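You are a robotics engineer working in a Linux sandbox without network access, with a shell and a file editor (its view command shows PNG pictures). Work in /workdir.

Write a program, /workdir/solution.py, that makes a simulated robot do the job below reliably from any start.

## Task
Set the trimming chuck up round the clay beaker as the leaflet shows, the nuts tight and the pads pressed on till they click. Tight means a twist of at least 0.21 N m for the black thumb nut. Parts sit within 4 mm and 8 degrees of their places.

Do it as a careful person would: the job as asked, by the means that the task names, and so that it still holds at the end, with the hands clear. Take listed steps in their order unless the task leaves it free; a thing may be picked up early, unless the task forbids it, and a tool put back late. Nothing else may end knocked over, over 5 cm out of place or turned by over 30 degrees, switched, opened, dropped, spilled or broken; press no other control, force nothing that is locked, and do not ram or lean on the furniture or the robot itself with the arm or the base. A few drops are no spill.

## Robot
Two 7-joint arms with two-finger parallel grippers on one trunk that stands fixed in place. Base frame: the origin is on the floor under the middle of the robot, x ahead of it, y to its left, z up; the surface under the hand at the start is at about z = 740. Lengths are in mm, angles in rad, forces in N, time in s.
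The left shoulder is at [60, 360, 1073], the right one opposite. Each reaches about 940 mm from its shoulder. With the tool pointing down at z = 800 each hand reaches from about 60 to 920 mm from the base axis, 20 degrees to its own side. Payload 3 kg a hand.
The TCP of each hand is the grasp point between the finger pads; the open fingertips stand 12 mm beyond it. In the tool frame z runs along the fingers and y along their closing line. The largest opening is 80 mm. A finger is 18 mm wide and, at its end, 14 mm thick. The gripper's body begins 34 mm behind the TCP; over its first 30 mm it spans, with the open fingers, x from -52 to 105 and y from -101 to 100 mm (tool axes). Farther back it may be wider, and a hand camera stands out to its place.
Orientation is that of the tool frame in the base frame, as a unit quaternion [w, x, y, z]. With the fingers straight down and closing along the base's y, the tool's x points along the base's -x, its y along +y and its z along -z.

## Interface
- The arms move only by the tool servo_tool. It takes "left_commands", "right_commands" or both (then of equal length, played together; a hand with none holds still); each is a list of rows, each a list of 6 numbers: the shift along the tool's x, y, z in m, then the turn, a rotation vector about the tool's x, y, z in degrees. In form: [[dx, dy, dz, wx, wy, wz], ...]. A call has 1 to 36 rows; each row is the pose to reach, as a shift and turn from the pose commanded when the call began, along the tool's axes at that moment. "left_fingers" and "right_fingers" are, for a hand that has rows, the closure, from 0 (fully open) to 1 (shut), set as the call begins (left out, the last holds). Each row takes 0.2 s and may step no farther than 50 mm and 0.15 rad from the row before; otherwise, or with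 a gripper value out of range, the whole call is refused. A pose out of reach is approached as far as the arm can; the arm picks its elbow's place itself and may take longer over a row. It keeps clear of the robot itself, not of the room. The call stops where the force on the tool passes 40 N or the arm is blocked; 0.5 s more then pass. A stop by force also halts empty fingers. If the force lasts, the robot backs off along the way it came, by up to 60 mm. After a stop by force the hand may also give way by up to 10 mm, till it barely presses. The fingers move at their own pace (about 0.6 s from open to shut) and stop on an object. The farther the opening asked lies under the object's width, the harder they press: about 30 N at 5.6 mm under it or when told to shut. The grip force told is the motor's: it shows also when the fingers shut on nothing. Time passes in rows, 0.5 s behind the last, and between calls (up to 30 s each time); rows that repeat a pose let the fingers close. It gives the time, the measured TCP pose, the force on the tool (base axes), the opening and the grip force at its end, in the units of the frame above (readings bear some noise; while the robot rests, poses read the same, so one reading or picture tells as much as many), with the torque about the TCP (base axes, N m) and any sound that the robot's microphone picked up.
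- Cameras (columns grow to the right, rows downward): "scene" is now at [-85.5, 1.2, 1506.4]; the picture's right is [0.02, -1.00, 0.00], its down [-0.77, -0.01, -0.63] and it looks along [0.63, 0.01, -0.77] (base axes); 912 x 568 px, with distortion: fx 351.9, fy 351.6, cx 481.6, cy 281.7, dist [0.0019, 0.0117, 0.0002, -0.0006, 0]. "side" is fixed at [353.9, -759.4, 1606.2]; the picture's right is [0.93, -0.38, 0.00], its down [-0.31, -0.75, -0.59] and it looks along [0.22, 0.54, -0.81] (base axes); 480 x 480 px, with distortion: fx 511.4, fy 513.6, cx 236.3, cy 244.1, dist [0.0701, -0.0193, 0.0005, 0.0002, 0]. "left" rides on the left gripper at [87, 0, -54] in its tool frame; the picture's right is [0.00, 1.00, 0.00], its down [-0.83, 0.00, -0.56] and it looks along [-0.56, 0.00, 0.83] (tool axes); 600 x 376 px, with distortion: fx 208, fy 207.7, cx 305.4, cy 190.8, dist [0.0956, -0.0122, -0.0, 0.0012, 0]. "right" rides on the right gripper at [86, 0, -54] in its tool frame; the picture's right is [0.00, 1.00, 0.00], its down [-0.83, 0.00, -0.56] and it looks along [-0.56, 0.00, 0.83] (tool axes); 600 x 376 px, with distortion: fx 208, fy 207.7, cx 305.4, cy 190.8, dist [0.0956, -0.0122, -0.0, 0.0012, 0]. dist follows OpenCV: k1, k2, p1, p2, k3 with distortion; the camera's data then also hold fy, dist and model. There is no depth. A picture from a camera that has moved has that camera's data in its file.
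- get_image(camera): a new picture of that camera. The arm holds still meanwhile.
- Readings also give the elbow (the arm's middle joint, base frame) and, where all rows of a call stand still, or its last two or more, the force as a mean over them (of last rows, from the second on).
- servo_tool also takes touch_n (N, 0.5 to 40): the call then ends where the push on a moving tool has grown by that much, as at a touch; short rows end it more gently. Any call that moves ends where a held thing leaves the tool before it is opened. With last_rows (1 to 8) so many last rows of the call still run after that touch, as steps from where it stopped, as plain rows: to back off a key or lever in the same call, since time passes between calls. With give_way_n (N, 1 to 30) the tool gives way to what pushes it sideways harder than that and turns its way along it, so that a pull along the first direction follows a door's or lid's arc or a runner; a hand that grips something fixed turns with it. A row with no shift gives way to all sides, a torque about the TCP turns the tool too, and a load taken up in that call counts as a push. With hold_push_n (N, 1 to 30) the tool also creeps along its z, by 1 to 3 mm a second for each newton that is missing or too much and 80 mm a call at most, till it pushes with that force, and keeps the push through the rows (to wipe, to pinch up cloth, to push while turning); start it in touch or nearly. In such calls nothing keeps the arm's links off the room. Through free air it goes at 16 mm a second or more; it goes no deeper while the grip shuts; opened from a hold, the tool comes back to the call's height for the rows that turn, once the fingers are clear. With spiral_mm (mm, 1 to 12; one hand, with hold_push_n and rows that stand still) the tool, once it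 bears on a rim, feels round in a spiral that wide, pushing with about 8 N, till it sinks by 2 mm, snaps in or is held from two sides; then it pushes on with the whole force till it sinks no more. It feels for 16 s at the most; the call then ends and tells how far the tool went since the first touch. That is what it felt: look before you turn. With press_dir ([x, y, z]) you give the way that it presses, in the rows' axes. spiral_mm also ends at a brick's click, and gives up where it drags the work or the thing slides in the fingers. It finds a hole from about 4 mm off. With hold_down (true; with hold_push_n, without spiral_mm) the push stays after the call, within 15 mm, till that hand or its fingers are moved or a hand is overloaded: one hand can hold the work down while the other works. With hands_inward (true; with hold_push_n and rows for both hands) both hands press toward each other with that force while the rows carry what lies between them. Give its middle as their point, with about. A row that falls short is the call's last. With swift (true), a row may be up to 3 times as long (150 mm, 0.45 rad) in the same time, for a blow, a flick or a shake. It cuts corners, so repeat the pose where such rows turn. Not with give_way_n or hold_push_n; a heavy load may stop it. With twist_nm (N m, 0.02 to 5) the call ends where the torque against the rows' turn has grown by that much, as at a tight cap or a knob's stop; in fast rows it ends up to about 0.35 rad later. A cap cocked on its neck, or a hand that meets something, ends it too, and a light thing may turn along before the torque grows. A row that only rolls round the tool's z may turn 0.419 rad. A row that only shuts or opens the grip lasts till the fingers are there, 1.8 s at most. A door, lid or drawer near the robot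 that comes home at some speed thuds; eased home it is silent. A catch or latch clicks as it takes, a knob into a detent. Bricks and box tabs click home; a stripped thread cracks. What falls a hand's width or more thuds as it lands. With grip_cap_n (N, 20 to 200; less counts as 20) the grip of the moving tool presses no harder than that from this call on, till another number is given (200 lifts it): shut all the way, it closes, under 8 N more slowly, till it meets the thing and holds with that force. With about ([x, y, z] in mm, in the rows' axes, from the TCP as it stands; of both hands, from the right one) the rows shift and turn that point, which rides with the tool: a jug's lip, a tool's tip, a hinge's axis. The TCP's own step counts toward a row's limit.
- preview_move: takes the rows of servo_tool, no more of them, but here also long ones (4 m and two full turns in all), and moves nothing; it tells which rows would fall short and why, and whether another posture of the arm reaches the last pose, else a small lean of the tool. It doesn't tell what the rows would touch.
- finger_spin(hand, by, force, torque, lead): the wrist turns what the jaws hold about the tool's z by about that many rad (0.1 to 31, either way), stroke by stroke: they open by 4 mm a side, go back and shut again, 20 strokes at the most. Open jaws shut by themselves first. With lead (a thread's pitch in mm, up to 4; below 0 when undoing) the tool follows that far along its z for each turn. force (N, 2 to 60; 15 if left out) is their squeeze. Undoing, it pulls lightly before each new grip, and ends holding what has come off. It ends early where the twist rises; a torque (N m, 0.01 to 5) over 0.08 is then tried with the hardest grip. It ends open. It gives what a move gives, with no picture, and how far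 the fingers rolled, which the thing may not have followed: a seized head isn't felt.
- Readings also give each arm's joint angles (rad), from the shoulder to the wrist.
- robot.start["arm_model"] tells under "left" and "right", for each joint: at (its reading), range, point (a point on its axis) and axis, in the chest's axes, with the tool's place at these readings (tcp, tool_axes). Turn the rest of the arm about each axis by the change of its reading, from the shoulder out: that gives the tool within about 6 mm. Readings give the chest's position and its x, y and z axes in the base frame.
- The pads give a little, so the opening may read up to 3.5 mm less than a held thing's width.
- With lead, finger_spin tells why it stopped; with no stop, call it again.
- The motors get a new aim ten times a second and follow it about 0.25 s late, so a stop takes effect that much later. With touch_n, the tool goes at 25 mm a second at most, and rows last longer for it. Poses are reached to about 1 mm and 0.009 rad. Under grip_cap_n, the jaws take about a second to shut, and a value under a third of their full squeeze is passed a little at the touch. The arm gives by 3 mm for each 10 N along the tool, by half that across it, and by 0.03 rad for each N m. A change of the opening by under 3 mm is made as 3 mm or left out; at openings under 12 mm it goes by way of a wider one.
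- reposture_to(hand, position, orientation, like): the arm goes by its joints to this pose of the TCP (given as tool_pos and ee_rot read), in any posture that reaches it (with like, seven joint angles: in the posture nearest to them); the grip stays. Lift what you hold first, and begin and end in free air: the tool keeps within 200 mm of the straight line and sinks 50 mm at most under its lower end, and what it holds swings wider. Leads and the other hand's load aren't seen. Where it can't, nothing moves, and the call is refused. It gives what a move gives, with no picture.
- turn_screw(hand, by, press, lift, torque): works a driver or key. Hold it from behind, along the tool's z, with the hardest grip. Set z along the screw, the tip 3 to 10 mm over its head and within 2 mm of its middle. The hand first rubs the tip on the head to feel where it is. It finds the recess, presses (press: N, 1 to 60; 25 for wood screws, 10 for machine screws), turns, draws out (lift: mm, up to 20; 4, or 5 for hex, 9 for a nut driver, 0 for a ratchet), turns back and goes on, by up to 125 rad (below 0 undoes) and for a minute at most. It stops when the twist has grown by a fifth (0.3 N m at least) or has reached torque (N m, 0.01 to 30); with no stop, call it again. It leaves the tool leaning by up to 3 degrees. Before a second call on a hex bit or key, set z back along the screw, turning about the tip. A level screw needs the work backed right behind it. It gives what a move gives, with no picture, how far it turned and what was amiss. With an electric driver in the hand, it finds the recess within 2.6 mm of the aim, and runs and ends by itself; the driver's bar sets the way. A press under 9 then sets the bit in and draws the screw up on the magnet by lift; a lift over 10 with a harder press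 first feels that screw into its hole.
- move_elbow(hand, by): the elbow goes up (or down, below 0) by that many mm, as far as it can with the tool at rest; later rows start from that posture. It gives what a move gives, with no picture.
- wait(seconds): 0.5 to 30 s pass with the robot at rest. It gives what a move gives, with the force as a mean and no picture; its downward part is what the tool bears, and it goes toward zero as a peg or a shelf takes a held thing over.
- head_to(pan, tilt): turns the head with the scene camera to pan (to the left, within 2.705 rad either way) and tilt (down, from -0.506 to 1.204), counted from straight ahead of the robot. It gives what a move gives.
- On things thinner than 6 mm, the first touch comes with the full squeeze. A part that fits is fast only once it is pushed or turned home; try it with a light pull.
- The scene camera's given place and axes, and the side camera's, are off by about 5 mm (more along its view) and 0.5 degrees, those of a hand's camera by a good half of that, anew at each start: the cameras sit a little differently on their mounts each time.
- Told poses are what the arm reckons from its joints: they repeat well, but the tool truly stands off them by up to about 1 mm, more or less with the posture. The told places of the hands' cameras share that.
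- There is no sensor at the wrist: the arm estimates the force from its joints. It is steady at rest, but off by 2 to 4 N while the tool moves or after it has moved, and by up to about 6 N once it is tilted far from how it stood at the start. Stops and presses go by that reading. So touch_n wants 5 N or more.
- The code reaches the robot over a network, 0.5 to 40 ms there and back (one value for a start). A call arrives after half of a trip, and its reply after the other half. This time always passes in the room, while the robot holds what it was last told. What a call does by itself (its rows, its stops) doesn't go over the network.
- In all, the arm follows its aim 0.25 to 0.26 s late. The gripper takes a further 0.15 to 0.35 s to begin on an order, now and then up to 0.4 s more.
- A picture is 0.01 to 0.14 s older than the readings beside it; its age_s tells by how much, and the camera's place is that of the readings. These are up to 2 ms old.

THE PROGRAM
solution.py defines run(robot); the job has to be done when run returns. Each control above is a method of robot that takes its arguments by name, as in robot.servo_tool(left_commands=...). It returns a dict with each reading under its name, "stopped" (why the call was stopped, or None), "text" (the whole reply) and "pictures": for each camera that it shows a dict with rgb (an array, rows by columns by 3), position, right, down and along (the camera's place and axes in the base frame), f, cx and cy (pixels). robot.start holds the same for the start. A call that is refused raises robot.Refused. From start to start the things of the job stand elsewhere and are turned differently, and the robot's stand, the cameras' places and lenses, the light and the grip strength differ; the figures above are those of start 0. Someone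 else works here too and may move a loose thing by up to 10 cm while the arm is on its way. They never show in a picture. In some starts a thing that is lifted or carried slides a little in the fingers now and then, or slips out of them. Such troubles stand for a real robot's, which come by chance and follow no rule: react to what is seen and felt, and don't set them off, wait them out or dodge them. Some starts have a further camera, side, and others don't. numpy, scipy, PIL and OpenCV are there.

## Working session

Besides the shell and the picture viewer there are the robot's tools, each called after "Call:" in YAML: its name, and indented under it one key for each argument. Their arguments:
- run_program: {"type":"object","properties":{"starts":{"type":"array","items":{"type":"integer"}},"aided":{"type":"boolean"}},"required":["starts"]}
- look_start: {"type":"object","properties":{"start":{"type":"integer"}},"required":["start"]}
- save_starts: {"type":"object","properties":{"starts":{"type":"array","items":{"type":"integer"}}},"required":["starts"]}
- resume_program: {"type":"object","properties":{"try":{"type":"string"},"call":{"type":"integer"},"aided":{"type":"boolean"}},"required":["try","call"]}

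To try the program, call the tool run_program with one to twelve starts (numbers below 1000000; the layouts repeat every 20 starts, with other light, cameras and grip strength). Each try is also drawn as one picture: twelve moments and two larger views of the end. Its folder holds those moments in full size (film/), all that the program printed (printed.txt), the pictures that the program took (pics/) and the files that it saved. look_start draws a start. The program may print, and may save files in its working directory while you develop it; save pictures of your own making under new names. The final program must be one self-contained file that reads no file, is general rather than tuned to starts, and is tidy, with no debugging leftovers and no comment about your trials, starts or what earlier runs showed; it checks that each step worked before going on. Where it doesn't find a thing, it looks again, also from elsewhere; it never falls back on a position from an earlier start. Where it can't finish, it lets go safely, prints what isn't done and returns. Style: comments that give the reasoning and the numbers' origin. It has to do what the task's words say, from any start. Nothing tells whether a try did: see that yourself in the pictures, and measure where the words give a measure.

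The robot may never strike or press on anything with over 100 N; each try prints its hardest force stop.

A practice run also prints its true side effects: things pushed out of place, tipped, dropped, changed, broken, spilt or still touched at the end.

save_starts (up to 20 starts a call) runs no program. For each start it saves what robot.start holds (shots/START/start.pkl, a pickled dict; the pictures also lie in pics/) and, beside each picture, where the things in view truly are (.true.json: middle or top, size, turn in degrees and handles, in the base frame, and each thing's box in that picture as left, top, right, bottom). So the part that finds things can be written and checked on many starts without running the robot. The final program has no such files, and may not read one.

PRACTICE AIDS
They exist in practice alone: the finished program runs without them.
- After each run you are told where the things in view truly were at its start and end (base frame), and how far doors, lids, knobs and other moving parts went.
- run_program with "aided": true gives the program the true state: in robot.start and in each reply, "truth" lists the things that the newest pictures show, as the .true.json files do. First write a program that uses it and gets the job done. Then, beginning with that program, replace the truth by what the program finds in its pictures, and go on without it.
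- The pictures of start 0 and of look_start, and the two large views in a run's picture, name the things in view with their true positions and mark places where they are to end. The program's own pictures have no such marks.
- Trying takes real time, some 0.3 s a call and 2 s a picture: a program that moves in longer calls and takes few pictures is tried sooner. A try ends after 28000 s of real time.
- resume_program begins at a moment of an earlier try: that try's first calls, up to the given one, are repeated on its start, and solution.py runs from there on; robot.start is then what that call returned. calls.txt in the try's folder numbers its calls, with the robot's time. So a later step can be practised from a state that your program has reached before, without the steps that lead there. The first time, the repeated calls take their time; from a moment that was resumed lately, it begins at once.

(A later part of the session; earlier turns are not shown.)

```bash
cd /workdir && cat src/60_planning.py; cat src/20_parts.py
```

```text
# ----------------------------------------------------------------------------
# Choosing grips. Everything on the bench stands on it, so a hand that is clear in some pose
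# can also come straight down to that pose: only the end poses need checking.
# ----------------------------------------------------------------------------

# The arm takes the part with the tool at `pick` and the fingers opened so wide, and brings it to `frame`.
Plan = collections.namedtuple('Plan', 'cost arm part pick opening frame')
RELEASE = 8  # the fingers open this much wider than a part to let it go
UPRIGHT = np.eye(3)


def on_side(part):
    """The rotation of a round part that lies, or of a jaw that stands on end."""
    return turn(Y, 105 if part.kind is CONE else 90)


def finger_tip_depth(pitch):
    """How far the pads' lowest corner (12 mm ahead of the TCP, 9 mm aside) lies under the TCP."""
    return 12 * np.cos(np.radians(pitch)) + 9 * abs(np.sin(np.radians(pitch)))


def reach_cost(arm, tool, obstacles):
    """What speaks against this tool pose for the arm and the hand's body; infinite if it can't be."""
    joints = arm.posture(tool)
    # A hand that leans far may reach a pose, and yet not the one over it from which it has to come.
    if joints is None or angle(tool[:3, 2], -Z) > 35 and arm.posture(shifted(tool, 90 * Z)) is None:
        return np.inf
    _, points, axes = arm.chain(joints)
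    # The wrist and the forearm lie within 60 mm of these points.
    wrist = np.vstack([points[4] + np.outer((-50, 0, 50), axes[5]), steps(points[4], points[3], 80)])
    room = min(clearance(wrist, obstacles, 75) - 60, clearance(to_world(tool, HAND_SKIN), obstacles))
    slack = np.minimum(joints - arm.model['range'][:, 0], arm.model['range'][:, 1] - joints).min()
    straight = ramp(-joints[3], -1.2, -0.85) + ramp(-joints[5], -0.4, -0.18)
    cost = 2 * straight + abs(joints[2]) + abs(joints[4]) / 3 + 2 * ramp(-slack, -0.5, -0.15)
    across = ramp(-arm.sign * tool[1, 3], 0, 400)  # toward the other arm, which waits on its own side
    return np.inf if room < 4 else cost + 2 * across + 2 * ramp(-room, -12, -4)


def finger_room(tool, opening, obstacles):
    return clearance(to_world(tool, finger_skin(round(opening))), obstacles)


def on_edge(part):
    """Whether it is a jaw on its narrow side. That is gripped by its faces and stood on end, and can then be laid flat."""
    return part.kind is JAW and abs(part.frame[2, 1]) > 0.7


def width_of(part):
    return np.ptp(JAW.band) if on_edge(part) else part.kind.width


def grips(bench, part, pitches, rolls=(0,)):
    """Ways to hold the part, in groups that differ only in the side from which the hand comes."""
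    kind, frame = part.kind, part.frame
    if on_edge(part):
        frame = frame @ pose(kind.shape.middle, turn(X, -90 * np.sign(frame[2, 1]))) @ pose((kind.width / 2 - kind.band[1]) * Z)
    if kind is JAW:
        centres, sides = [(x, 0, kind.grips[0]) for x in (0, 15, -15, 28, -28)], (0, 180)
    else:
        # The sides include those from which a lying part can be held, or one that stands close by the rack.
        tilt = angle(part.axis, Z)
        frame = pose(frame[:3, 3], swing(Z, part.axis) @ turn(Z, heading(part.axis if tilt > 5 else bench.board[:3, 0])))
        centres, sides = [(0, 0, height) for height in kind.grips], range(0, 360, 15)
    choices = [((pitch / 17) ** 2 + 0.6 * rank + abs(roll) / 3, centre, pitch, roll)
               for rank, centre in enumerate(centres) for pitch in pitches for roll in rolls]
    for cost, centre, pitch, roll in sorted(choices):
        group = []
        for side in sides:
            tool = frame @ pose(centre + (finger_tip_depth(pitch) - 12) * Z, attitude(side, pitch) @ turn(X, roll))
            lean = angle(tool[:3, 2], -Z)
            if lean > 62 or abs(tool[2, 1]) > 0.45:
                continue
            tips = to_world(tool, finger_skin(round(width_of(part) + 10)))
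            tool[2, 3] += max(0, 1.2 - np.min(tips[:, 2] - np.minimum(bench.ground(tips), part.middle[2] + 6)))
            line = to_local(tool, to_world(frame, np.linspace(*[(*centre[:2], end) for end in kind.band], 50)))
            held = np.mean((np.abs(line[:, 0]) < 9) & (line[:, 2] > -7) & (line[:, 2] < 12)) * np.ptp(kind.band)
            if held > min(4.5, 0.55 * np.ptp(kind.band)):
                group.append((lean / 40 + 2 * (1 - min(held / min(10, np.ptp(kind.band)), 1)), tool))
        yield cost, group


def best_picks(bench, arm, part, group, least_room=1.0):
    """The two cheapest tool poses of the group that the arm can take, as (cost, tool, opening)."""
    obstacles, near = bench.obstacles(), bench.things(part) + bench.bystanders + bench.floors[1:]
    if part.kind is WASHER:
        near = [body for body in near if body.shape is not PEG or np.linalg.norm(body.middle - part.middle) > 20]
    picks = []
    for cost, tool in group:
        rooms = [(finger_room(tool, width_of(part) + spare, near), spare) for spare in (12, 6)]
        # The pads may land up to a millimetre off, on a neighbour as on the part itself.
        room, spare = max(rooms, key=lambda pair: min(pair[0], pair[1] / 2))
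        if room > least_room:
            cost += 2 * ramp(-min(room, spare / 2), -5, -1) + reach_cost(arm, tool, obstacles)
            cost += 2 * sum(np.linalg.norm(strain_of(tool, failed, np.zeros(3))) < 25 for failed in bench.failed_picks)
            picks.append((cost, tool, width_of(part) + spare))
    return sorted([pick for pick in picks if pick[0] < np.inf], key=lambda pick: pick[0])[:2]


def placing_cost(bench, arm, part, pick, frame, fall):
    """What speaks against bringing the part to this pose. It may be let go up to `fall` above it."""
    tool, obstacles = frame @ inverse(part.frame) @ pick, bench.obstacles(part)
    for height in np.arange(1, fall + 1.1, 2):
        room = finger_room(shifted(tool, height * Z), part.kind.width + RELEASE, obstacles)
        if room > 1:
            twist = abs(arm.bearing(tool)[0] - arm.bearing(pick)[0])
            return height / 3 + ramp(-room, -4, -1) + twist / 200 + reach_cost(arm, tool, obstacles)
    return np.inf


def turned_frames(frame, step):
    return [frame @ pose(rotation=turn(Z, yaw)) for yaw in range(0, 360, step)]


def plan_fitting(bench, arms, part, frame):
    """The best plan that takes the part straight to its place, or None."""
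    kind, best = part.kind, None
    steepest, fall = {POST: 50, PAD: 45, NUT: 40}.get(kind, 30), 0 if kind in (PAD, NUT) else 6
    frames = [frame] if kind is JAW else turned_frames(frame, 15)
    for base, group in grips(bench, part, range(-steepest, steepest + 1, 5)):
        if best and base + 1.5 > best.cost:
            break
        for arm in arms:
            for cost, pick, opening in best_picks(bench, arm, part, group):
                for end in frames if not best or base + cost < best.cost else ():
                    total = base + cost + placing_cost(bench, arm, part, pick, end, fall)
                    if total < (best.cost if best else np.inf):
                        best = Plan(total, arm, part, pick, opening, end)
    return best


def plan_either_way(bench, arms, part, frame):
    """The same, where either end of a lying part may become its top."""
    plan = plan_fitting(bench, arms, part, frame)
    if plan is None and part.either_way and angle(part.axis, Z) > 55:
        part.frame = reversed_pose(part, X).frame
        plan = plan_fitting(bench, arms, part, frame)
    return plan


def free_spots(bench, part, shunned):
    """Level places with room round them, away from the shunned things; roomy ones in easy reach first."""
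    spots = [to_world(bench.board, (x, y, 0)) for x in range(-145, 110, 40) for y in range(-320, 321, 40)]
    if part.kind in (CONE, WASHER, NUT, PAD, SPINNER):  # at the plate's rim the hand can lean far
        spots += [to_world(bench.plate.frame @ station, (-95, 0, SEAT)) for station in STATIONS]
    others, ranked = [body for body in bench.things(part) if body is not bench.plate], []
    for spot in spots:
        room = clearance(spot[None] + 8 * Z, others, 90)
        if spot[2] < PLATE_TOP:
            room = min(room, np.linalg.norm((spot - bench.plate.middle)[:2]) - 120)
        if room > max(part.shape.radius + 14, 32) and clearance(spot[None], shunned, 130) >= 130:
            ranked.append((np.hypot(spot[0] - 520, spot[1] / 2) + np.linalg.norm(spot - part.middle) / 4 - 2 * room, spot))
    return [spot for _, spot in sorted(ranked, key=lambda pair: pair[0])]


def hand_up(part, pick, rotation):
    """The part's rotation, with a round part spun about its axis till the hand that holds it so is uppermost."""
    reach = (pick[:3, 2] - pick[:3, 0] / 100) @ part.frame[:3, :3]  # along the axis, the camera's side decides
    return rotation if part.kind is JAW else rotation @ turn(Z, heading(-rotation[2]) - heading(reach))


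def plans_to_lay_down(bench, arm, part, pick, opening, rotation, spots):
    """Plans that put the part, held so, on one of the spots with this rotation, and turned as suits the arm."""
    rotation = hand_up(part, pick, rotation)
    # The fingertips may reach under a part on its side. It then drops the last bit, and can't roll off between them.
    tips, skin = (to_local(part.frame, points) @ rotation[2] for points in (to_world(pick, finger_skin(30)), part.skin))
    fall = np.clip(skin.min() - tips.min() + 0.5, 0, 12 if abs(rotation[2, 2]) < 0.5 else 0)
    for spot in spots[:6] + [spot for spot in spots[6:] if spot[2] > PLATE_TOP]:
        frames = [shifted(bench.rested(part.kind, spot, turn(Z, yaw) @ rotation).frame, fall * Z) for yaw in range(0, 360, 30)]
        costs = [placing_cost(bench, arm, part, pick, frame, 0) for frame in frames]
        yield from (Plan(costs[i], arm, part, pick, opening, frames[i]) for i in np.argsort(costs)[:4] if costs[i] < 5)


def plans_to_shift(bench, arms, part, rotation, rolls=(0,), shunned=(), least_room=1.0):
    """Plans that take the part up and put it on a free spot with this rotation."""
    spots = free_spots(bench, part, shunned)
    picks = [(base + cost, arm, pick, opening) for base, group in grips(bench, part, range(-140, 141, 10), rolls)
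             for arm in arms for cost, pick, opening in best_picks(bench, arm, part, group, least_room)]

    def ease(pick):
        """The turn of the part is best shared evenly between the leans at both ends."""
        cost, _, tool, _ = pick
        reaches = tool[:3, 2], hand_up(part, tool, rotation) @ part.frame[:3, :3].T @ tool[:3, 2]
        return sum(angle(reach, -Z) ** 2 for reach in reaches) / 17 ** 2 + cost / 2

    for _, arm, pick, opening in sorted(picks, key=ease)[:8]:
        yield from plans_to_lay_down(bench, arm, part, pick, opening, rotation, spots)


def plans_to_prepare(bench, arms, parts, frame):
    """Plans for parts that can't go straight to their place: they get a better pose, or more room."""
    def leads_on(plan, onward):
        before, plan.part.frame = plan.part.frame, plan.frame
        found = onward(plan.part)
        plan.part.frame = before
        return found

    def fits(part):
        return plan_either_way(bench, arms, part, frame) is not None

    def fits_or_stands(part):
        return fits(part) or any(plans_to_shift(bench, arms, part, UPRIGHT))

    for part in parts:
        plans = itertools.islice(plans_to_shift(bench, arms, part, on_side(part) if part.kind is POST else UPRIGHT), 8)
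        yield from (plan for plan in plans if leads_on(plan, fits))
    for part in parts:
        neighbours = sorted((body for body in bench.loose if body is not part and body.kind not in (POST, WASHER)),
                            key=lambda body: np.linalg.norm(body.middle - part.middle) - body.shape.radius)
        for other in neighbours:
            if np.linalg.norm(other.middle - part.middle) < 70 + 1.5 * other.shape.radius:
                yield from plans_to_shift(bench, arms, other, UPRIGHT, shunned=[part])
    for part in parts:
        if angle(part.axis, Z) > 50:
            plans = itertools.islice(plans_to_shift(bench, arms, part, on_side(part)), 12)
            yield from (plan for plan in plans if leads_on(plan, fits_or_stands))
    # Last, a grip that sits askew or brushes a neighbour will do to bring a part into the open as it is.
    for (rolls, least_room), part in itertools.product((((-15, 15), 1.0), ((0,), -1.5)), parts):
        yield from plans_to_shift(bench, arms, part, part.frame[:3, :3], rolls, least_room=least_room)


def nut_grip(foot, yaw, pitch):
    """The pads, 19 mm long, cover the nut's rim both where its thread begins and where it ends."""
    return pose(foot + (NUT.grips[0] + 3 + finger_tip_depth(pitch) - 12) * Z, attitude(yaw, pitch))


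def plan_strokes(bench, arms, nut, foot):
    """An arm, a pitch, and the yaws from and to which it can turn the nut about its stud; or None."""
    obstacles, best = bench.obstacles(nut), (-np.inf, None)
    for pitch, arm in itertools.product(sorted(range(-30, 31, 5), key=abs), arms):
        if best[0] > 140 - 2 * abs(pitch) and pitch:
            break
        yaws = arm.easy_yaw(foot) + np.arange(160, -161, -10)  # clockwise is toward lower yaws
        costs = np.array([reach_cost(arm, nut_grip(foot, yaw, pitch), obstacles) for yaw in yaws])
        for first, last in itertools.combinations(range(len(yaws)), 2):
            worth = 10 * (last - first) - 2 * abs(pitch) - 15 * costs[first:last + 1].max() - abs(first + last - 32) / 9
            if 4 <= last - first <= 16 and worth > best[0]:
                best = worth, (arm, pitch, yaws[first], yaws[last])
    return best[1]


def plan_push(bench, arms, point):
    """An arm, and the tool pose in which its shut fingertips stand on the point."""
    choices = []
    for arm, yaw, pitch in itertools.product(arms, range(0, 360, 30), (0, 10, -10)):
        tool = pose(point, attitude(yaw, pitch)) @ pose(-12 * Z)
        way = np.linalg.norm(arm.tool[:3, 3] - point) / 200 + abs(arm.bearing(tool)[0] - arm.bearing(arm.tool)[0]) / 200
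        choices.append((reach_cost(arm, tool, bench.obstacles()) + abs(pitch) / 3 + way, arm, tool))
    return min(choices, key=lambda choice: choice[0])[1:]


def plan_looks(bench, arms, part):
    """Two arms and tool poses from which the part is seen closely, plainly and from different sides, if in reach."""
    others, obstacles = bench.things(part), bench.obstacles()
    points = part.skin[::7]
    choices = []
    for arm, yaw, ahead in itertools.product(arms, range(0, 360, 30), (0, 50, 100, -40)):
        for height in (40, 65, 90, 120):
            tool = pose(part.middle + (height + part.shape.radius) * Z, attitude(yaw)) @ pose(ahead * X)
            eye = to_world(tool, arm.mount[:3, 3])
            cost = np.linalg.norm(eye - part.middle) / 40 + angle(part.middle - eye, tool[:3, :3] @ arm.mount[:3, 2]) / 15
            choices.append((cost + abs(arm.bearing(tool)[0] - arm.easy_yaw(tool[:3, 3])) / 100, arm, tool, eye))

    @functools.cache
    def hindrance(index):
        _, arm, tool, eye = choices[index]
        if clearance(to_world(tool, arm.skin(FULL_OPENING)), obstacles) < 15:
            return np.inf
        return reach_cost(arm, tool, obstacles) + 8 * hidden(eye, points, others).mean()

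    def cheapest(extra):
        best = np.inf, None
        for cost, index in sorted((choice[0] + extra(choice), index) for index, choice in enumerate(choices)):
            if cost < best[0]:
                best = min(best, (cost + hindrance(index), index), key=lambda pair: pair[0])
        return None if best[1] is None else choices[best[1]]

    if not (first := cheapest(lambda choice: 0)):
        return ()
    side = (first[3] - part.middle) * (1, 1, 0)
    second = cheapest(lambda choice: abs(angle((choice[3] - part.middle) * (1, 1, 0), side) - 90) / 12
                      + 3 * (choice[1] is not first[1]))
    return first[1:3], second[1:3]


# ----------------------------------------------------------------------------
# The kit and the gripper, as measured in pictures.
# A part's origin is the middle of its foot, and its z points up once it is set up.
# ----------------------------------------------------------------------------

TABLE_TOP, BOARD_TOP, PLATE_TOP = 740.0, 752.0, 780.7
SEAT = 1.3  # parts come to rest this far above the plate's top as the cameras see it
STUD_CIRCLE, STUD_HEIGHT, PIN_HEIGHT = 94.3, 44.5, 30.2
JAW_STUD_HOLE, JAW_POST_HOLE = 22.5, -29.1
STATIONS = [pose(rotation=turn(Z, degrees)) for degrees in (0, 120, 240)]


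def lathe(*outline):
    return Shape(Lathe(outline))


def rod(radius, height, at=(0, 0, 0)):
    return Lathe([(0, 0), (radius, 0), (radius, height - 1), (radius - 1, height), (0, height)], at)


PINS = [rod(4, PIN_HEIGHT)] + [rod(3.9, STUD_HEIGHT, to_world(station, STUD_CIRCLE * X)) for station in STATIONS]
RAILS = [Block((45.9, side * 15.4, 0), (109.6, side * 18, 5), station) for station in STATIONS for side in (1, -1)]
PINS_AND_RAILS = Shape(*PINS, *RAILS)
PLATE = Shape(Lathe([(0, -11.4), (120, -11.4), (120, 0), (0, 0)]), *PINS, *RAILS, spacing=3)


def ramp(value, low, high):
    return np.clip((value - low) / (high - low), 0, 1)


# How well a pixel fits a colour, from 0 to 1. Red and yellow are log ratios of red to green and of green
# to blue, with the plate as white (the bench's wood has about 0.17 and 0.22); light is the log ratio to the wood.
COLOURS = {
    'blue': lambda red, yellow, light: ramp(-yellow, 0.1, 0.3) * ramp(-red, 0, 0.15),
    'red': lambda red, yellow, light: ramp(red, 0.5, 0.7),
    'orange': lambda red, yellow, light: ramp(red, 0.35, 0.5),
    'brass': lambda red, yellow, light: ramp(yellow - red, 0.45, 0.7),
    'tan': lambda red, yellow, light: (ramp(red + yellow, 0.55, 0.72) * ramp(-red, -0.7, -0.55)
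                                       * ramp(red - yellow, -0.9, -0.7)),
    'grey': lambda red, yellow, light: ramp(-red - yellow, -0.27, -0.15) * ramp(yellow, -0.25, -0.12),
    'black': lambda red, yellow, light: COLOURS['grey'](red, yellow, light) * ramp(-light, -0.1, 0.2),
    'white': lambda red, yellow, light: np.maximum(ramp(-red - yellow, -0.42, -0.25) * ramp(light, 0.15, 0.4),
                                                   COLOURS['grey'](red, yellow, light) * ramp(light, -0.5, -0.2)),
}


class Kind:
    """A kind of part. The fingers hold it by a band of heights, where it is widest, with the TCP at one of `grips`."""

    def __init__(self, name, count, colour, shape, width, band, grips, reversible=False):
        self.name, self.count, self.colour, self.shape = name, count, colour, shape
        self.width, self.band, self.grips, self.reversible = width, band, grips, reversible
        self.shade = 'grey' if colour in ('black', 'white') else colour  # what its colour may be taken for


MAT = Kind('cork mat', 1, 'tan', lathe((4.6, 0), (28.8, 0), (28.8, 11), (4.6, 11)),
           width=58, band=(0, 12), grips=(14,), reversible=True)
CONE = Kind('cone', 1, 'tan', lathe((4.5, 0), (22.5, 0), (22.5, 12), (15.5, 36.8), (4.5, 36.8)),
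            width=45, band=(0, 13), grips=(15,))
JAW = Kind('jaw', 3, 'blue',
           Shape(Block((-40.5, -14, 0), (40.5, 14, 17.6), bores=((JAW_POST_HOLE, 5.3), (JAW_STUD_HOLE, 4.6)))),
           width=28, band=(0, 18), grips=(18.5,), reversible=True)
WASHER = Kind('washer', 3, 'white', lathe((5.1, 0), (12, 0), (12, 3.4), (5.1, 3.4)),
              width=24, band=(0, 4), grips=(10.5, 8), reversible=True)
NUT = Kind('thumb nut', 3, 'black', lathe((3.9, 0), (8.5, 0), (8.5, 5.8), (14.7, 5.8), (14.7, 16.7), (3.9, 16.7)),
           width=29, band=(6, 17), grips=(15,))
POST = Kind('post', 3, 'grey', lathe((0, 0), (3.8, 0), (4.85, 1.2), (4.85, 68.8), (3.8, 70), (0, 70)),
            width=10, band=(1, 69), grips=(58, 65, 46, 35, 24, 12, 5), reversible=True)
PAD = Kind('pad', 3, 'red',
           lathe((5.5, 0), (10, 0), (11.45, 0.8), (11.45, 21.9), (9.3, 26.1), (0, 26.1), (0, 16), (5.5, 16)),
           width=23, band=(1, 22), grips=(16, 22))
BEAKER = Kind('beaker', 1, 'grey',
              lathe((24.5, 0), (28.8, 0), (28.8, 76), (22, 88), (16.3, 88), (16.3, 82), (0, 82), (0, 76), (24.5, 72)),
              width=57.5, band=(0, 76), grips=(80, 68, 25))
SPINNER = Kind('spinner', 1, 'brass',
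               lathe((0, 0), (12.6, 0), (14.1, 2.5), (14.1, 16.6), (12.6, 19.4), (7.9, 19.4), (6.5, 17.4), (0, 17.4)),
               width=28, band=(0, 16), grips=(19,))
STEEL = POST, WASHER

# The table and the kit's board, round the plate's middle, with the rack for the posts and the pegs for the washers.
TABLE_LOW, TABLE_HIGH = np.array([-220, -675]), np.array([550, 675])
BOARD_LOW, BOARD_HIGH = np.array([-180, -370]), np.array([140, 370])
RACK_HOLES = [(90, y, 0) for y in (-190, -245, -300)]
PEGS = [(15, y, 0) for y in (-170, -220, -270)]
RACK = Shape(Block((-324, -110, 0), (-166, -70, 22), pose(rotation=turn(Z, 90)), [(y, 5.5) for _, y, _ in RACK_HOLES]))
PEG = lathe((0, 0), (7, 0), (7, 12), (3.5, 12), (3.5, 19), (0, 19))
# The leaflet is an A3 card that leans back by 34 degrees; the block is a little larger and steeper.
LEAFLET = Shape(Block((0, -225, 0), (40, 225, 315), pose(rotation=turn(Y, 31))), spacing=50)


@functools.cache
def fingers(opening):
    """Both fingers in the tool frame: the pads, and the shanks that splay out behind them."""
    pieces = ((9, 0, 14, -7, 12), (10, 4, 22, -20, -7), (11, 10, 27, -36, -20))
    return Shape(*[Block((-x, side * (opening / 2 + inner), back), (x, side * (opening / 2 + outer), front))
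                   for x, inner, outer, back, front in pieces for side in (1, -1)])


# The gripper's body, the box on its back, the camera, its stalk and the wrist's flange.
HAND = Shape(Block((-24, -102, -60), (24, 102, -34)), Block((-31, -102, -113), (31, 102, -60)),
             Block((-52, -17, -84), (-25, 17, -47)),
             Block((-14, -21, -14), (14, 21, 14), pose((95, 0, -67), turn(Y, -34))),
             Block((-40, -12, -8), (30, 12, 8), pose((62, 0, -82), turn(Y, -25))),
             Block((-42, -42, -160), (42, 42, -113)))
HAND_SKIN = np.vstack([block.skin(9) for block in HAND.solids])


@functools.cache
def finger_skin(opening):
    return np.vstack([block.skin(4.7) for block in fingers(opening).solids])


def finger_edges(opening):
    """The lines on the finger pads that the hand's own camera sees clearly, as edge samples."""
    lines = (((8.54, 1.5, 9.72), (8.54, 12, 9.72)), ((-8.54, 3, -5.56), (-8.54, 7, -5.56)),
             ((8.54, 9.46, -2.5), (8.54, 9.46, 10.5)), ((-7, 8.2, -5.56), (7, 8.2, -5.56)),
             ((8.54, 14.5, -2.5), (8.54, 14.3, 10.5)))
    ends = [(np.array(line) + opening / 2 * Y) * (1, side, 1) for line in lines for side in (1, -1)]
    return np.vstack([edge_samples(np.linspace(a, b, 10), unit(b - a), X, X, CREASE) for a, b in ends])
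```

```bash
cd /workdir && cat vw.py tmp/g1.py tmp/sub.py slip.py build.py; cat src/30_vision.py
```

```text
from dev import *
KINDS={k.name:k for k in (MAT,CONE,JAW,WASHER,NUT,POST,PAD,BEAKER,SPINNER)}
def loadv(run):
    out={}
    for name in sorted(glob.glob(f'runs/{run}/views*.pkl')):
        f=open(name,'rb')
        while True:
            try: e=pickle.load(f)
            except Exception: break
            out[e['n']]=e
    out=dict(sorted(out.items()))
    return out
def view_of(e):
    p=dict(e['pic'],rgb=cv2.imdecode(e['jpg'],1)); return View(p,told_camera(p)@inverse(e['told']),e['mount'],e['opening'],e['white'])
def bench_of(e):
    B=Bench(Body(PLATE,e['board'])); B.plate.frame=e['plate']; B.bystanders=[Body(LEAFLET,f) for f in e.get('by',())]
    B.loose=[Body(KINDS[n].shape,f,KINDS[n]) for n,f in e['loose']]; B.fitted=[Body(KINDS[n].shape,f,KINDS[n]) for n,f in e['fitted']]; return B
def held_of(e,v): return Body(KINDS[e['load'][0]].shape,v.tool@e['load'][1],KINDS[e['load'][0]])
def near(B,p): return min(B.loose+B.fitted,key=lambda b:np.linalg.norm(b.middle-p))
def tile(ims,out,cols=4,h=260):
    ims=[cv2.resize(i,(int(i.shape[1]*h/i.shape[0]),h)) for i in ims]; rows=[np.hstack(ims[i:i+cols]) for i in range(0,len(ims),cols)]; w=max(r.shape[1] for r in rows)
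    cv2.imwrite(out,np.vstack([np.pad(r,((0,0),(0,w-r.shape[1]),(0,0))) for r in rows]))
def crop(v,b,img=None,pad=25):
    uv=v.project(to_world(b.frame,b.shape.edges()[:,:3])); lo=np.maximum(uv.min(0)-pad,0).astype(int); hi=np.minimum(uv.max(0)+pad,v.size).astype(int)
    im=v.rgb[...,::-1] if img is None else np.repeat((255*img).astype(np.uint8)[...,None],3,2)
    return im[lo[1]:hi[1],lo[0]:hi[0]][::-1,::-1].copy()
from vw import *
import re
ims=[]; C={}
for s in (120,121,122,123,127,129,132,136,138):
    run=f'028_start{s}'; E=loadv(run); ns=list(E)[-2:]
    L=[l for l in open(f'runs/{run}/log.txt') if re.match(r'\s*\d+\s+= -?[\d.]+ [a-z ]+\[',l)]; print(s,L[-1].strip())
    m=re.search(r'= \S+ ([a-z ]+)\[(.*?)\]',L[-1]); p=np.array(m.group(2).split(),float)
    V=[view_of(E[n]) for n in ns]; B=bench_of(E[ns[-1]]); part=min((b for b in B.loose if b.kind.name==m.group(1)),key=lambda b:np.linalg.norm(b.middle-p))
    S=Search(B,part.kind,V,B.things(part),part.middle[2]); sc,seen=S.part_at(part.middle,[part]); part.frame=S.measured(seen).frame
    t=min((t for t in E[ns[-1]]['truth']),key=lambda t:np.linalg.norm(t['centre']-part.middle))
    print('   ',round(sc,2),part.middle,part.axis,'truth',t['name'],t['centre'],t['tilt'],'plate',B.plate.middle)
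    C[s]=(E[ns[0]],E[ns[-1]],B.loose.index(part),part.frame)
    ims+=[draw(v,[part],B.things(part),sc=-420,pad=55) for v in V]
pickle.dump(C,open('/tmp/c028.pkl','wb'))
tile(ims,'tmp/h1.png',6,300)
def sub(f,a,b):
    f='/workdir/src/'+f; s=open(f).read(); assert s.count(a)==1,(f,a,s.count(a)); open(f,'w').write(s.replace(a,b))

# ---- development only: lets parts go at random points of their way, to practise the recovery
_P=0.3
def _put(self,arm,place,spin=np.eye(4),f=Job.put):
    rng=_ST.setdefault('rng',np.random.default_rng(int(abs(self.robot.start['left_tool_pos'][0])*10)+int(self.robot.start['pictures']['left']['rgb'].sum())))
    _ST['slip']=None
    if rng.random()<{POST:1.5,PAD:0.8}.get(arm.load.kind,0.3)*_P and not _ST.get('just'):
        _ST['slip']=dict(at=(place.frame@spin@inverse(arm.load.frame))[:2,3],d=rng.choice([3,rng.uniform(10,100),rng.uniform(10,100),rng.uniform(100,400)]),late=rng.random()<.5)
    _ST['just']=bool(_ST['slip'])
    try: return f(self,arm,place,spin)
    finally: _ST['slip']=None
Job.put=_put
def _play(self,poses,opening=None,f=Arm.play,**o):
    s=_ST.get('slip')
    if self.load and s:
        idx=[i for i,p in enumerate(poses) if np.linalg.norm(p[:2,3]-s['at'])<s['d']]
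        if idx and s['d']==3 and s['late']: s['late']=False
        elif idx:
            k=len(poses)-1 if s['d']==3 or idx[0]==0 else max(idx[0]-2,0)
            if k: f(self,poses[:k])
            kind=self.load.kind; self.load=None; log('INJECT',kind.name,f"d{s['d']:.0f}",self.tool[:3,3])
            f(self,poses[k:k+4],kind.width+8); self.robot.wait(seconds=1.0); f(self,[self.tool],0); raise Slipped('injected '+kind.name)
    return f(self,poses,opening,**o)
Arm.play=_play
import glob,sys
src=''.join(open(f).read() for f in sorted(glob.glob('/workdir/src/*.py')))
for f in sys.argv[1:]: src+='\n\n'+open(f).read()
open('/workdir/solution.py','w').write(src); compile(src,'solution.py','exec'); print(len(src.splitlines()),'lines')


# ----------------------------------------------------------------------------
# Fitting shapes to pictures
# ----------------------------------------------------------------------------

# Edges are sought in brightness and two colour differences. The latter count more,
# because shadows and wood grain hardly show in them.
EDGE_CHANNELS = np.array([[0.3, 0.5, 0.2], [0.9, -0.9, 0.0], [-0.4, -0.4, 0.8]], np.float32)


def told_camera(picture):
    axes = np.column_stack([picture['right'], picture['down'], picture['along']])
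    return pose(picture['position'], Rotation.from_matrix(axes).as_matrix())


def sample(image, uv):
    """The image at sub-pixel places, for any array of places."""
    flat = uv.reshape(-1, 2).astype(np.float32)
    padded = np.resize(flat, (-(-len(flat) // 1024), 1024, 2))
    values = cv2.remap(image, padded, None, cv2.INTER_LINEAR, borderMode=cv2.BORDER_REPLICATE)
    return values.reshape((-1,) + image.shape[2:])[:len(flat)].reshape(uv.shape[:-1] + image.shape[2:])


def hidden(eye, points, bodies, margin=-0.3):
    """Which points, seen from the eye, lie behind one of the bodies, or come within the margin of doing so."""
    result = np.zeros(len(points), bool)
    length = np.linalg.norm(eye - points, axis=1)
    way = (eye - points) / length[:, None]
    for body in bodies:
        along = np.sum((body.middle - points) * way, 1)
        miss = np.linalg.norm(points + along[:, None] * way - body.middle, axis=1)
        reach = body.shape.radius + max(margin, 0)
        ask = np.flatnonzero((miss < reach) & (along > -reach) & ~result)
        if len(ask):
            first = np.maximum(along[ask] - reach, 1.0 + 2 * max(margin, 0))
            last = np.maximum(np.minimum(along[ask] + reach, length[ask]), first)
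            t = np.linspace(first, last, min(int(reach) + 8, 90), axis=1)
            path = points[ask, None] + t[..., None] * way[ask, None]
            result[ask] = body.distance(path, within=max(margin, 0) + 0.1).min(1) < margin
    return result


class View:
    """A picture with its camera; for a hand's camera also the tool's pose and the fingers, which hide things."""

    def __init__(self, picture, tool=None, mount=None, opening=0.0, white=np.ones(3)):
        self.frame = told_camera(picture) if tool is None else tool @ mount
        self.tool, self.opening, self.white, self.tints = tool, opening, white, {}
        self.screens = [] if tool is None else [Body(fingers(round(opening)), tool)]
        self.focal = np.array([picture['f'], picture.get('fy', picture['f'])])
        self.centre = np.array([picture['cx'], picture['cy']])
        self.lens = np.array(picture.get('dist', np.zeros(5)), float)
        self.rgb = np.asarray(picture['rgb'])
        self.size = np.array(self.rgb.shape[1::-1])
        self.channels = cv2.GaussianBlur(self.rgb.astype(np.float32) @ EDGE_CHANNELS.T, (0, 0), 0.6)

    @property
    def eye(self):
        return self.frame[:3, 3]

    def project(self, points):
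        p = to_local(self.frame, points)
        x, y = (p[..., i] / np.maximum(p[..., 2], 1e-3) for i in (0, 1))
        k1, k2, p1, p2, k3 = self.lens
        r2 = np.minimum(x * x + y * y, 4.0)  # the lens's polynomial folds back far outside the picture
        gain = 1 + r2 * (k1 + r2 * (k2 + r2 * k3))
        x, y = np.clip(x, -4, 4), np.clip(y, -4, 4)
        bent = [x * gain + 2 * p1 * x * y + p2 * (r2 + 2 * x * x), y * gain + 2 * p2 * x * y + p1 * (r2 + 2 * y * y)]
        return np.stack(bent, -1) * self.focal + self.centre

    def on_level(self, height):
        """For each pixel, the point of this level that lies behind it."""
        flat = (np.mgrid[:self.size[0], :self.size[1]].T - self.centre) / self.focal
        flat = cv2.undistortPoints(flat.reshape(-1, 1, 2), np.eye(3), self.lens).reshape(flat.shape)
        rays = flat @ self.frame[:3, :2].T + self.frame[:3, 2]
        return self.eye + rays * (height - self.eye[2]) / np.minimum(rays[..., 2:], -1e-3)

    def likeness(self, colour):
        """A picture of how well each pixel fits the colour."""
        key = colour, tuple(self.white)
        if key not in self.tints:
            logs = np.log(cv2.GaussianBlur(self.rgb.astype(np.float32), (0, 0), 0.8) / self.white + 6)
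            red, yellow = logs[..., 0] - logs[..., 1], logs[..., 1] - logs[..., 2]
            wood = (np.abs(red - 0.17) < 0.08) & (np.abs(yellow - 0.22) < 0.13)
            light = logs[..., 1] - np.median(logs[..., 1][wood] if wood.mean() > 0.02 else logs[..., 1])
            self.tints[key] = COLOURS[colour](red, yellow, light).astype(np.float32)
        return self.tints[key]

    def cover(self, bodies, grown=0):
        """A picture that is 1 where these bodies would be seen."""
        mask = np.zeros(self.size[::-1], np.uint8)
        for body in bodies:
            for points in body.shape.hulls:
                points = to_world(body.frame, points)
                points = points[to_local(self.frame, points)[:, 2] > 5]
                if len(points) > 2:
                    cv2.fillConvexPoly(mask, cv2.convexHull(np.round(8 * self.project(points)).astype(np.int32)), 1, shift=3)
        return cv2.dilate(mask, np.ones((2 * grown + 1,) * 2)) if grown else mask

    def contains(self, uv, margin=3):
        return ((uv > margin) & (uv < self.size - 1 - margin)).all(-1)

    def facing_edges(self, body, coarse):
        """Indices of the edge samples that the body shows to this camera."""
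        edges = body.shape.edges(coarse)
        toward = to_local(body.frame, self.eye) - edges[:, :3]
        first, second = (np.sum(toward * edges[:, i:i + 3], 1) > 0 for i in (6, 9))
        index = np.flatnonzero(np.where(edges[:, 12] == CREASE, first | second, first ^ second))
        return index[~hidden(self.eye, to_world(body.frame, edges[index, :3]), [body])]

    def visible_edges(self, body, others=(), coarse=False):
        """Those of them that are in the picture and that nothing hides."""
        index = self.facing_edges(body, coarse)
        points = to_world(body.frame, body.shape.edges(coarse)[index, :3])
        keep = self.contains(self.project(points))
        keep[keep] = ~hidden(self.eye, points[keep], [*others, *self.screens], margin=0.7)
        return index[keep]

    def edge_clarity(self, body, shifts, mask):
        """How clear a step lies under each of the body's edge samples, for each shift of it; NaN where none can be seen."""
        edges = body.shape.edges(True)[self.facing_edges(body, True)]
        points, ahead = to_world(body.frame, edges[:, :3]), to_world(body.frame, edges[:, :3] + edges[:, 3:6])
        normal = unit(self.project(ahead) - self.project(points))[:, ::-1] * (1, -1)
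        uv = self.project(points + shifts[:, None])
        first, second = (sample(self.channels, uv + side * normal) for side in (1.2, -1.2))
        step = np.linalg.norm(first - second, axis=-1) / ((first[..., 0] + second[..., 0]) / 2 + 25)
        return np.where(self.contains(uv) & (sample(mask, uv) == 0), step ** 2 / (step ** 2 + 0.1 ** 2), np.nan)

    def edge_marks(self, frame, edges, reach):
        """Looks across each edge sample for the picture's edge, about `reach` pixels either way.

        Gives the sample's place, the pixels that it crosses per mm of motion (a vector),
        the pixels to go, and how clear that edge is, from 0 to 1.
        """
        points = to_world(frame, edges[:, :3])
        uv = self.project(points)
        slopes = np.stack([self.project(points + 0.1 * axis) - uv for axis in (X, Y, Z)], -1) / 0.1
        tangent = unit(np.einsum('nij,nj->ni', slopes, edges[:, 3:6] @ frame[:3, :3].T))
        normal = tangent[:, ::-1] * (1, -1)
        count = int(np.ceil(4 * reach)) + 3
        offsets = np.arange(-count, count + 1) * 0.5
        line = uv[:, None] + offsets[:, None] * normal[:, None]
        profile = sum(sample(self.channels, line + side * tangent[:, None]) for side in (-1, 0, 1)) / 3
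        # A step counts relative to the brightness round it, so shaded edges weigh as lit ones do.
        step = np.linalg.norm(profile[:, 2:] - profile[:, :-2], axis=2) / (profile[..., 0].mean(1)[:, None] + 25)
        peak = (step[:, 1:-1] >= step[:, 2:]) & (step[:, 1:-1] > step[:, :-2])
        merit = peak * np.sqrt(step[:, 1:-1]) * np.exp(-0.5 * (offsets[2:-2] / reach) ** 2)
        best, rows = merit.argmax(1), np.arange(len(points))
        before, top, after = (step[rows, best + i] for i in range(3))
        offset = offsets[best + 2] + 0.25 * np.clip((after - before) / np.maximum(2 * top - before - after, 1e-6), -1, 1)
        clarity = peak[rows, best] * top ** 2 / (top ** 2 + 0.05 ** 2)
        return points, np.einsum('ni,nij->nj', normal, slopes), offset, clarity


def motion_rows(points, gain, origin):
    """Pixels crossed per mm of shift along, and per degree of turn about, the base axes at the origin."""
    return np.column_stack([gain, np.radians(np.cross(points - origin, gain))])


def moved(frame, motion, origin):
    rotation = turn(motion[3:])
    return pose(origin + motion[:3] + rotation @ (frame[:3, 3] - origin), rotation @ frame[:3, :3])


def robust_solve(rows, offsets, clarity, reach, stiffness, strain):
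    """Least squares in which stray edges fade out and springs hold the motion near -strain."""
    motion = np.zeros(rows.shape[1])
    for scale in (1.0, 0.7, 0.5, 0.4):
        # Neighbouring samples err together, so each counts as a measure of only 1.2 pixels' worth.
        weights = clarity / (1 + ((offsets - rows @ motion) / (scale * reach)) ** 2) ** 2 / 1.2 ** 2
        weighted = rows.T * weights
        motion = np.linalg.solve(weighted @ rows + stiffness, weighted @ offsets - stiffness @ strain)
    return motion, weighted @ rows + stiffness


def springs(shift, rotation, axes=np.eye(3)):
    """Stiffness of a belief that is good to so many mm along, and degrees about, these axes."""
    result = np.zeros((6, 6))
    for block, spread in ((slice(0, 3), shift), (slice(3, 6), rotation)):
        result[block, block] = axes / np.broadcast_to(spread, 3) ** 2 @ axes.T
    return result


def strain_of(frame, rest, middle):
    """How far a body has shifted and turned from its pose of rest, at its middle."""
    return np.r_[to_world(frame, middle) - to_world(rest, middle), turn_vector(frame[:3, :3] @ rest[:3, :3].T)]


def fit(body, views, stiffness, others=(), reaches=(3, 2, 1.3, 1), coarse=False, rest=None):
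    """The body, moved till its edges lie on those of the pictures. Springs tie it to where it was."""
    rest = body.frame if rest is None else rest
    body, edges = Body(body.shape, body.frame, body.kind), body.shape.edges(coarse)
    for reach in reaches:
        marks = [view.edge_marks(body.frame, edges[index], reach)
                 for view in views if len(index := view.visible_edges(body, others, coarse))]
        if not marks:
            break
        points, gain, offsets, clarity = (np.concatenate(column) for column in zip(*marks))
        motion, _ = robust_solve(motion_rows(points, gain, body.middle), offsets, clarity, reach, stiffness,
                                 strain_of(body.frame, rest, body.shape.middle))
        body.frame = moved(body.frame, motion, body.middle)
    return body


def agreement(body, views, others=(), coarse=False, slack=0.7):
    """The share of the body's visible edges that the pictures bear out, to about `slack` pixels."""
    edges = body.shape.edges(coarse)
    marks = [view.edge_marks(body.frame, edges[index], 2 * slack)[2:]
             for view in views if len(index := view.visible_edges(body, others, coarse))]
    if not marks:
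        return 0.0
    offsets, clarity = (np.concatenate(column) for column in zip(*marks))
    return np.sum(clarity * np.exp(-0.5 * (offsets / slack) ** 2)) / (len(offsets) + 5)


def calibrate(views, mount, plate):
    """The true mount of a hand camera and the plate's pose, from views of the plate and the fingers.

    The fingers tie the camera to the tool; the plate, seen from several sides, fixes its turn.
    """
    told, first = mount, pose((*plate.frame[:2, 3], PLATE_TOP), turn(Z, heading(plate.frame[:3, 0])))
    stiffness = linalg.block_diag(springs(3, 0.25), springs((8, 8, 0.07), (0.03, 0.03, 3)))
    plate, edges = Body(PLATE, first), PLATE.edges()

    def camera_rows(view, points, gain):
        rows = -motion_rows(points, gain, view.eye)
        return (rows.reshape(-1, 3) @ view.tool[:3, :3]).reshape(-1, 6)

    def finger_match(shift):
        total = 0
        for view in views:
            view.frame = view.tool @ mount
            _, _, offsets, clarity = view.edge_marks(view.tool @ pose(-shift), finger_edges(view.opening), 1.5)
            total += np.sum(clarity * np.exp(-0.5 * (offsets / 1.2) ** 2))
        return total

    for stage, reach in enumerate((9, 7, 5, 4, 3, 2, 2, 1.5, 1.2, 1, 1)):
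        if stage == 5:
            # The fingers' lines lie close together, so first try shifts across the line of sight.
            trials = [mount[:3, :3] @ (a, b, 0) for a in np.arange(-4, 4.1) for b in np.arange(-6, 6.1)]
            mount = shifted(mount, max(trials, key=finger_match))
        rows, offsets, clarity = [], [], []
        for view in views:
            view.frame = view.tool @ mount
            points, gain, offset, clear = view.edge_marks(plate.frame, edges[view.visible_edges(plate)], reach)
            rows.append(np.hstack([camera_rows(view, points, gain), motion_rows(points, gain, plate.frame[:3, 3])]))
            offsets.append(offset)
            clarity.append(clear)
            if stage >= 5:
                points, gain, offset, clear = view.edge_marks(view.tool, finger_edges(view.opening), reach)
                rows.append(np.hstack([camera_rows(view, points, gain), np.zeros((len(points), 6))]))
                offsets.append(offset)
                clarity.append(3 * clear)
        strain = np.r_[strain_of(mount, told, np.zeros(3)), strain_of(plate.frame, first, np.zeros(3))]
        motion, _ = robust_solve(np.vstack(rows), np.concatenate(offsets), np.concatenate(clarity), reach, stiffness, strain)
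        mount = moved(mount, motion[:6], mount[:3, 3])
        plate.frame = moved(plate.frame, motion[6:], plate.frame[:3, 3])
    for view in views:
        view.frame = view.tool @ mount
    return mount, plate
```

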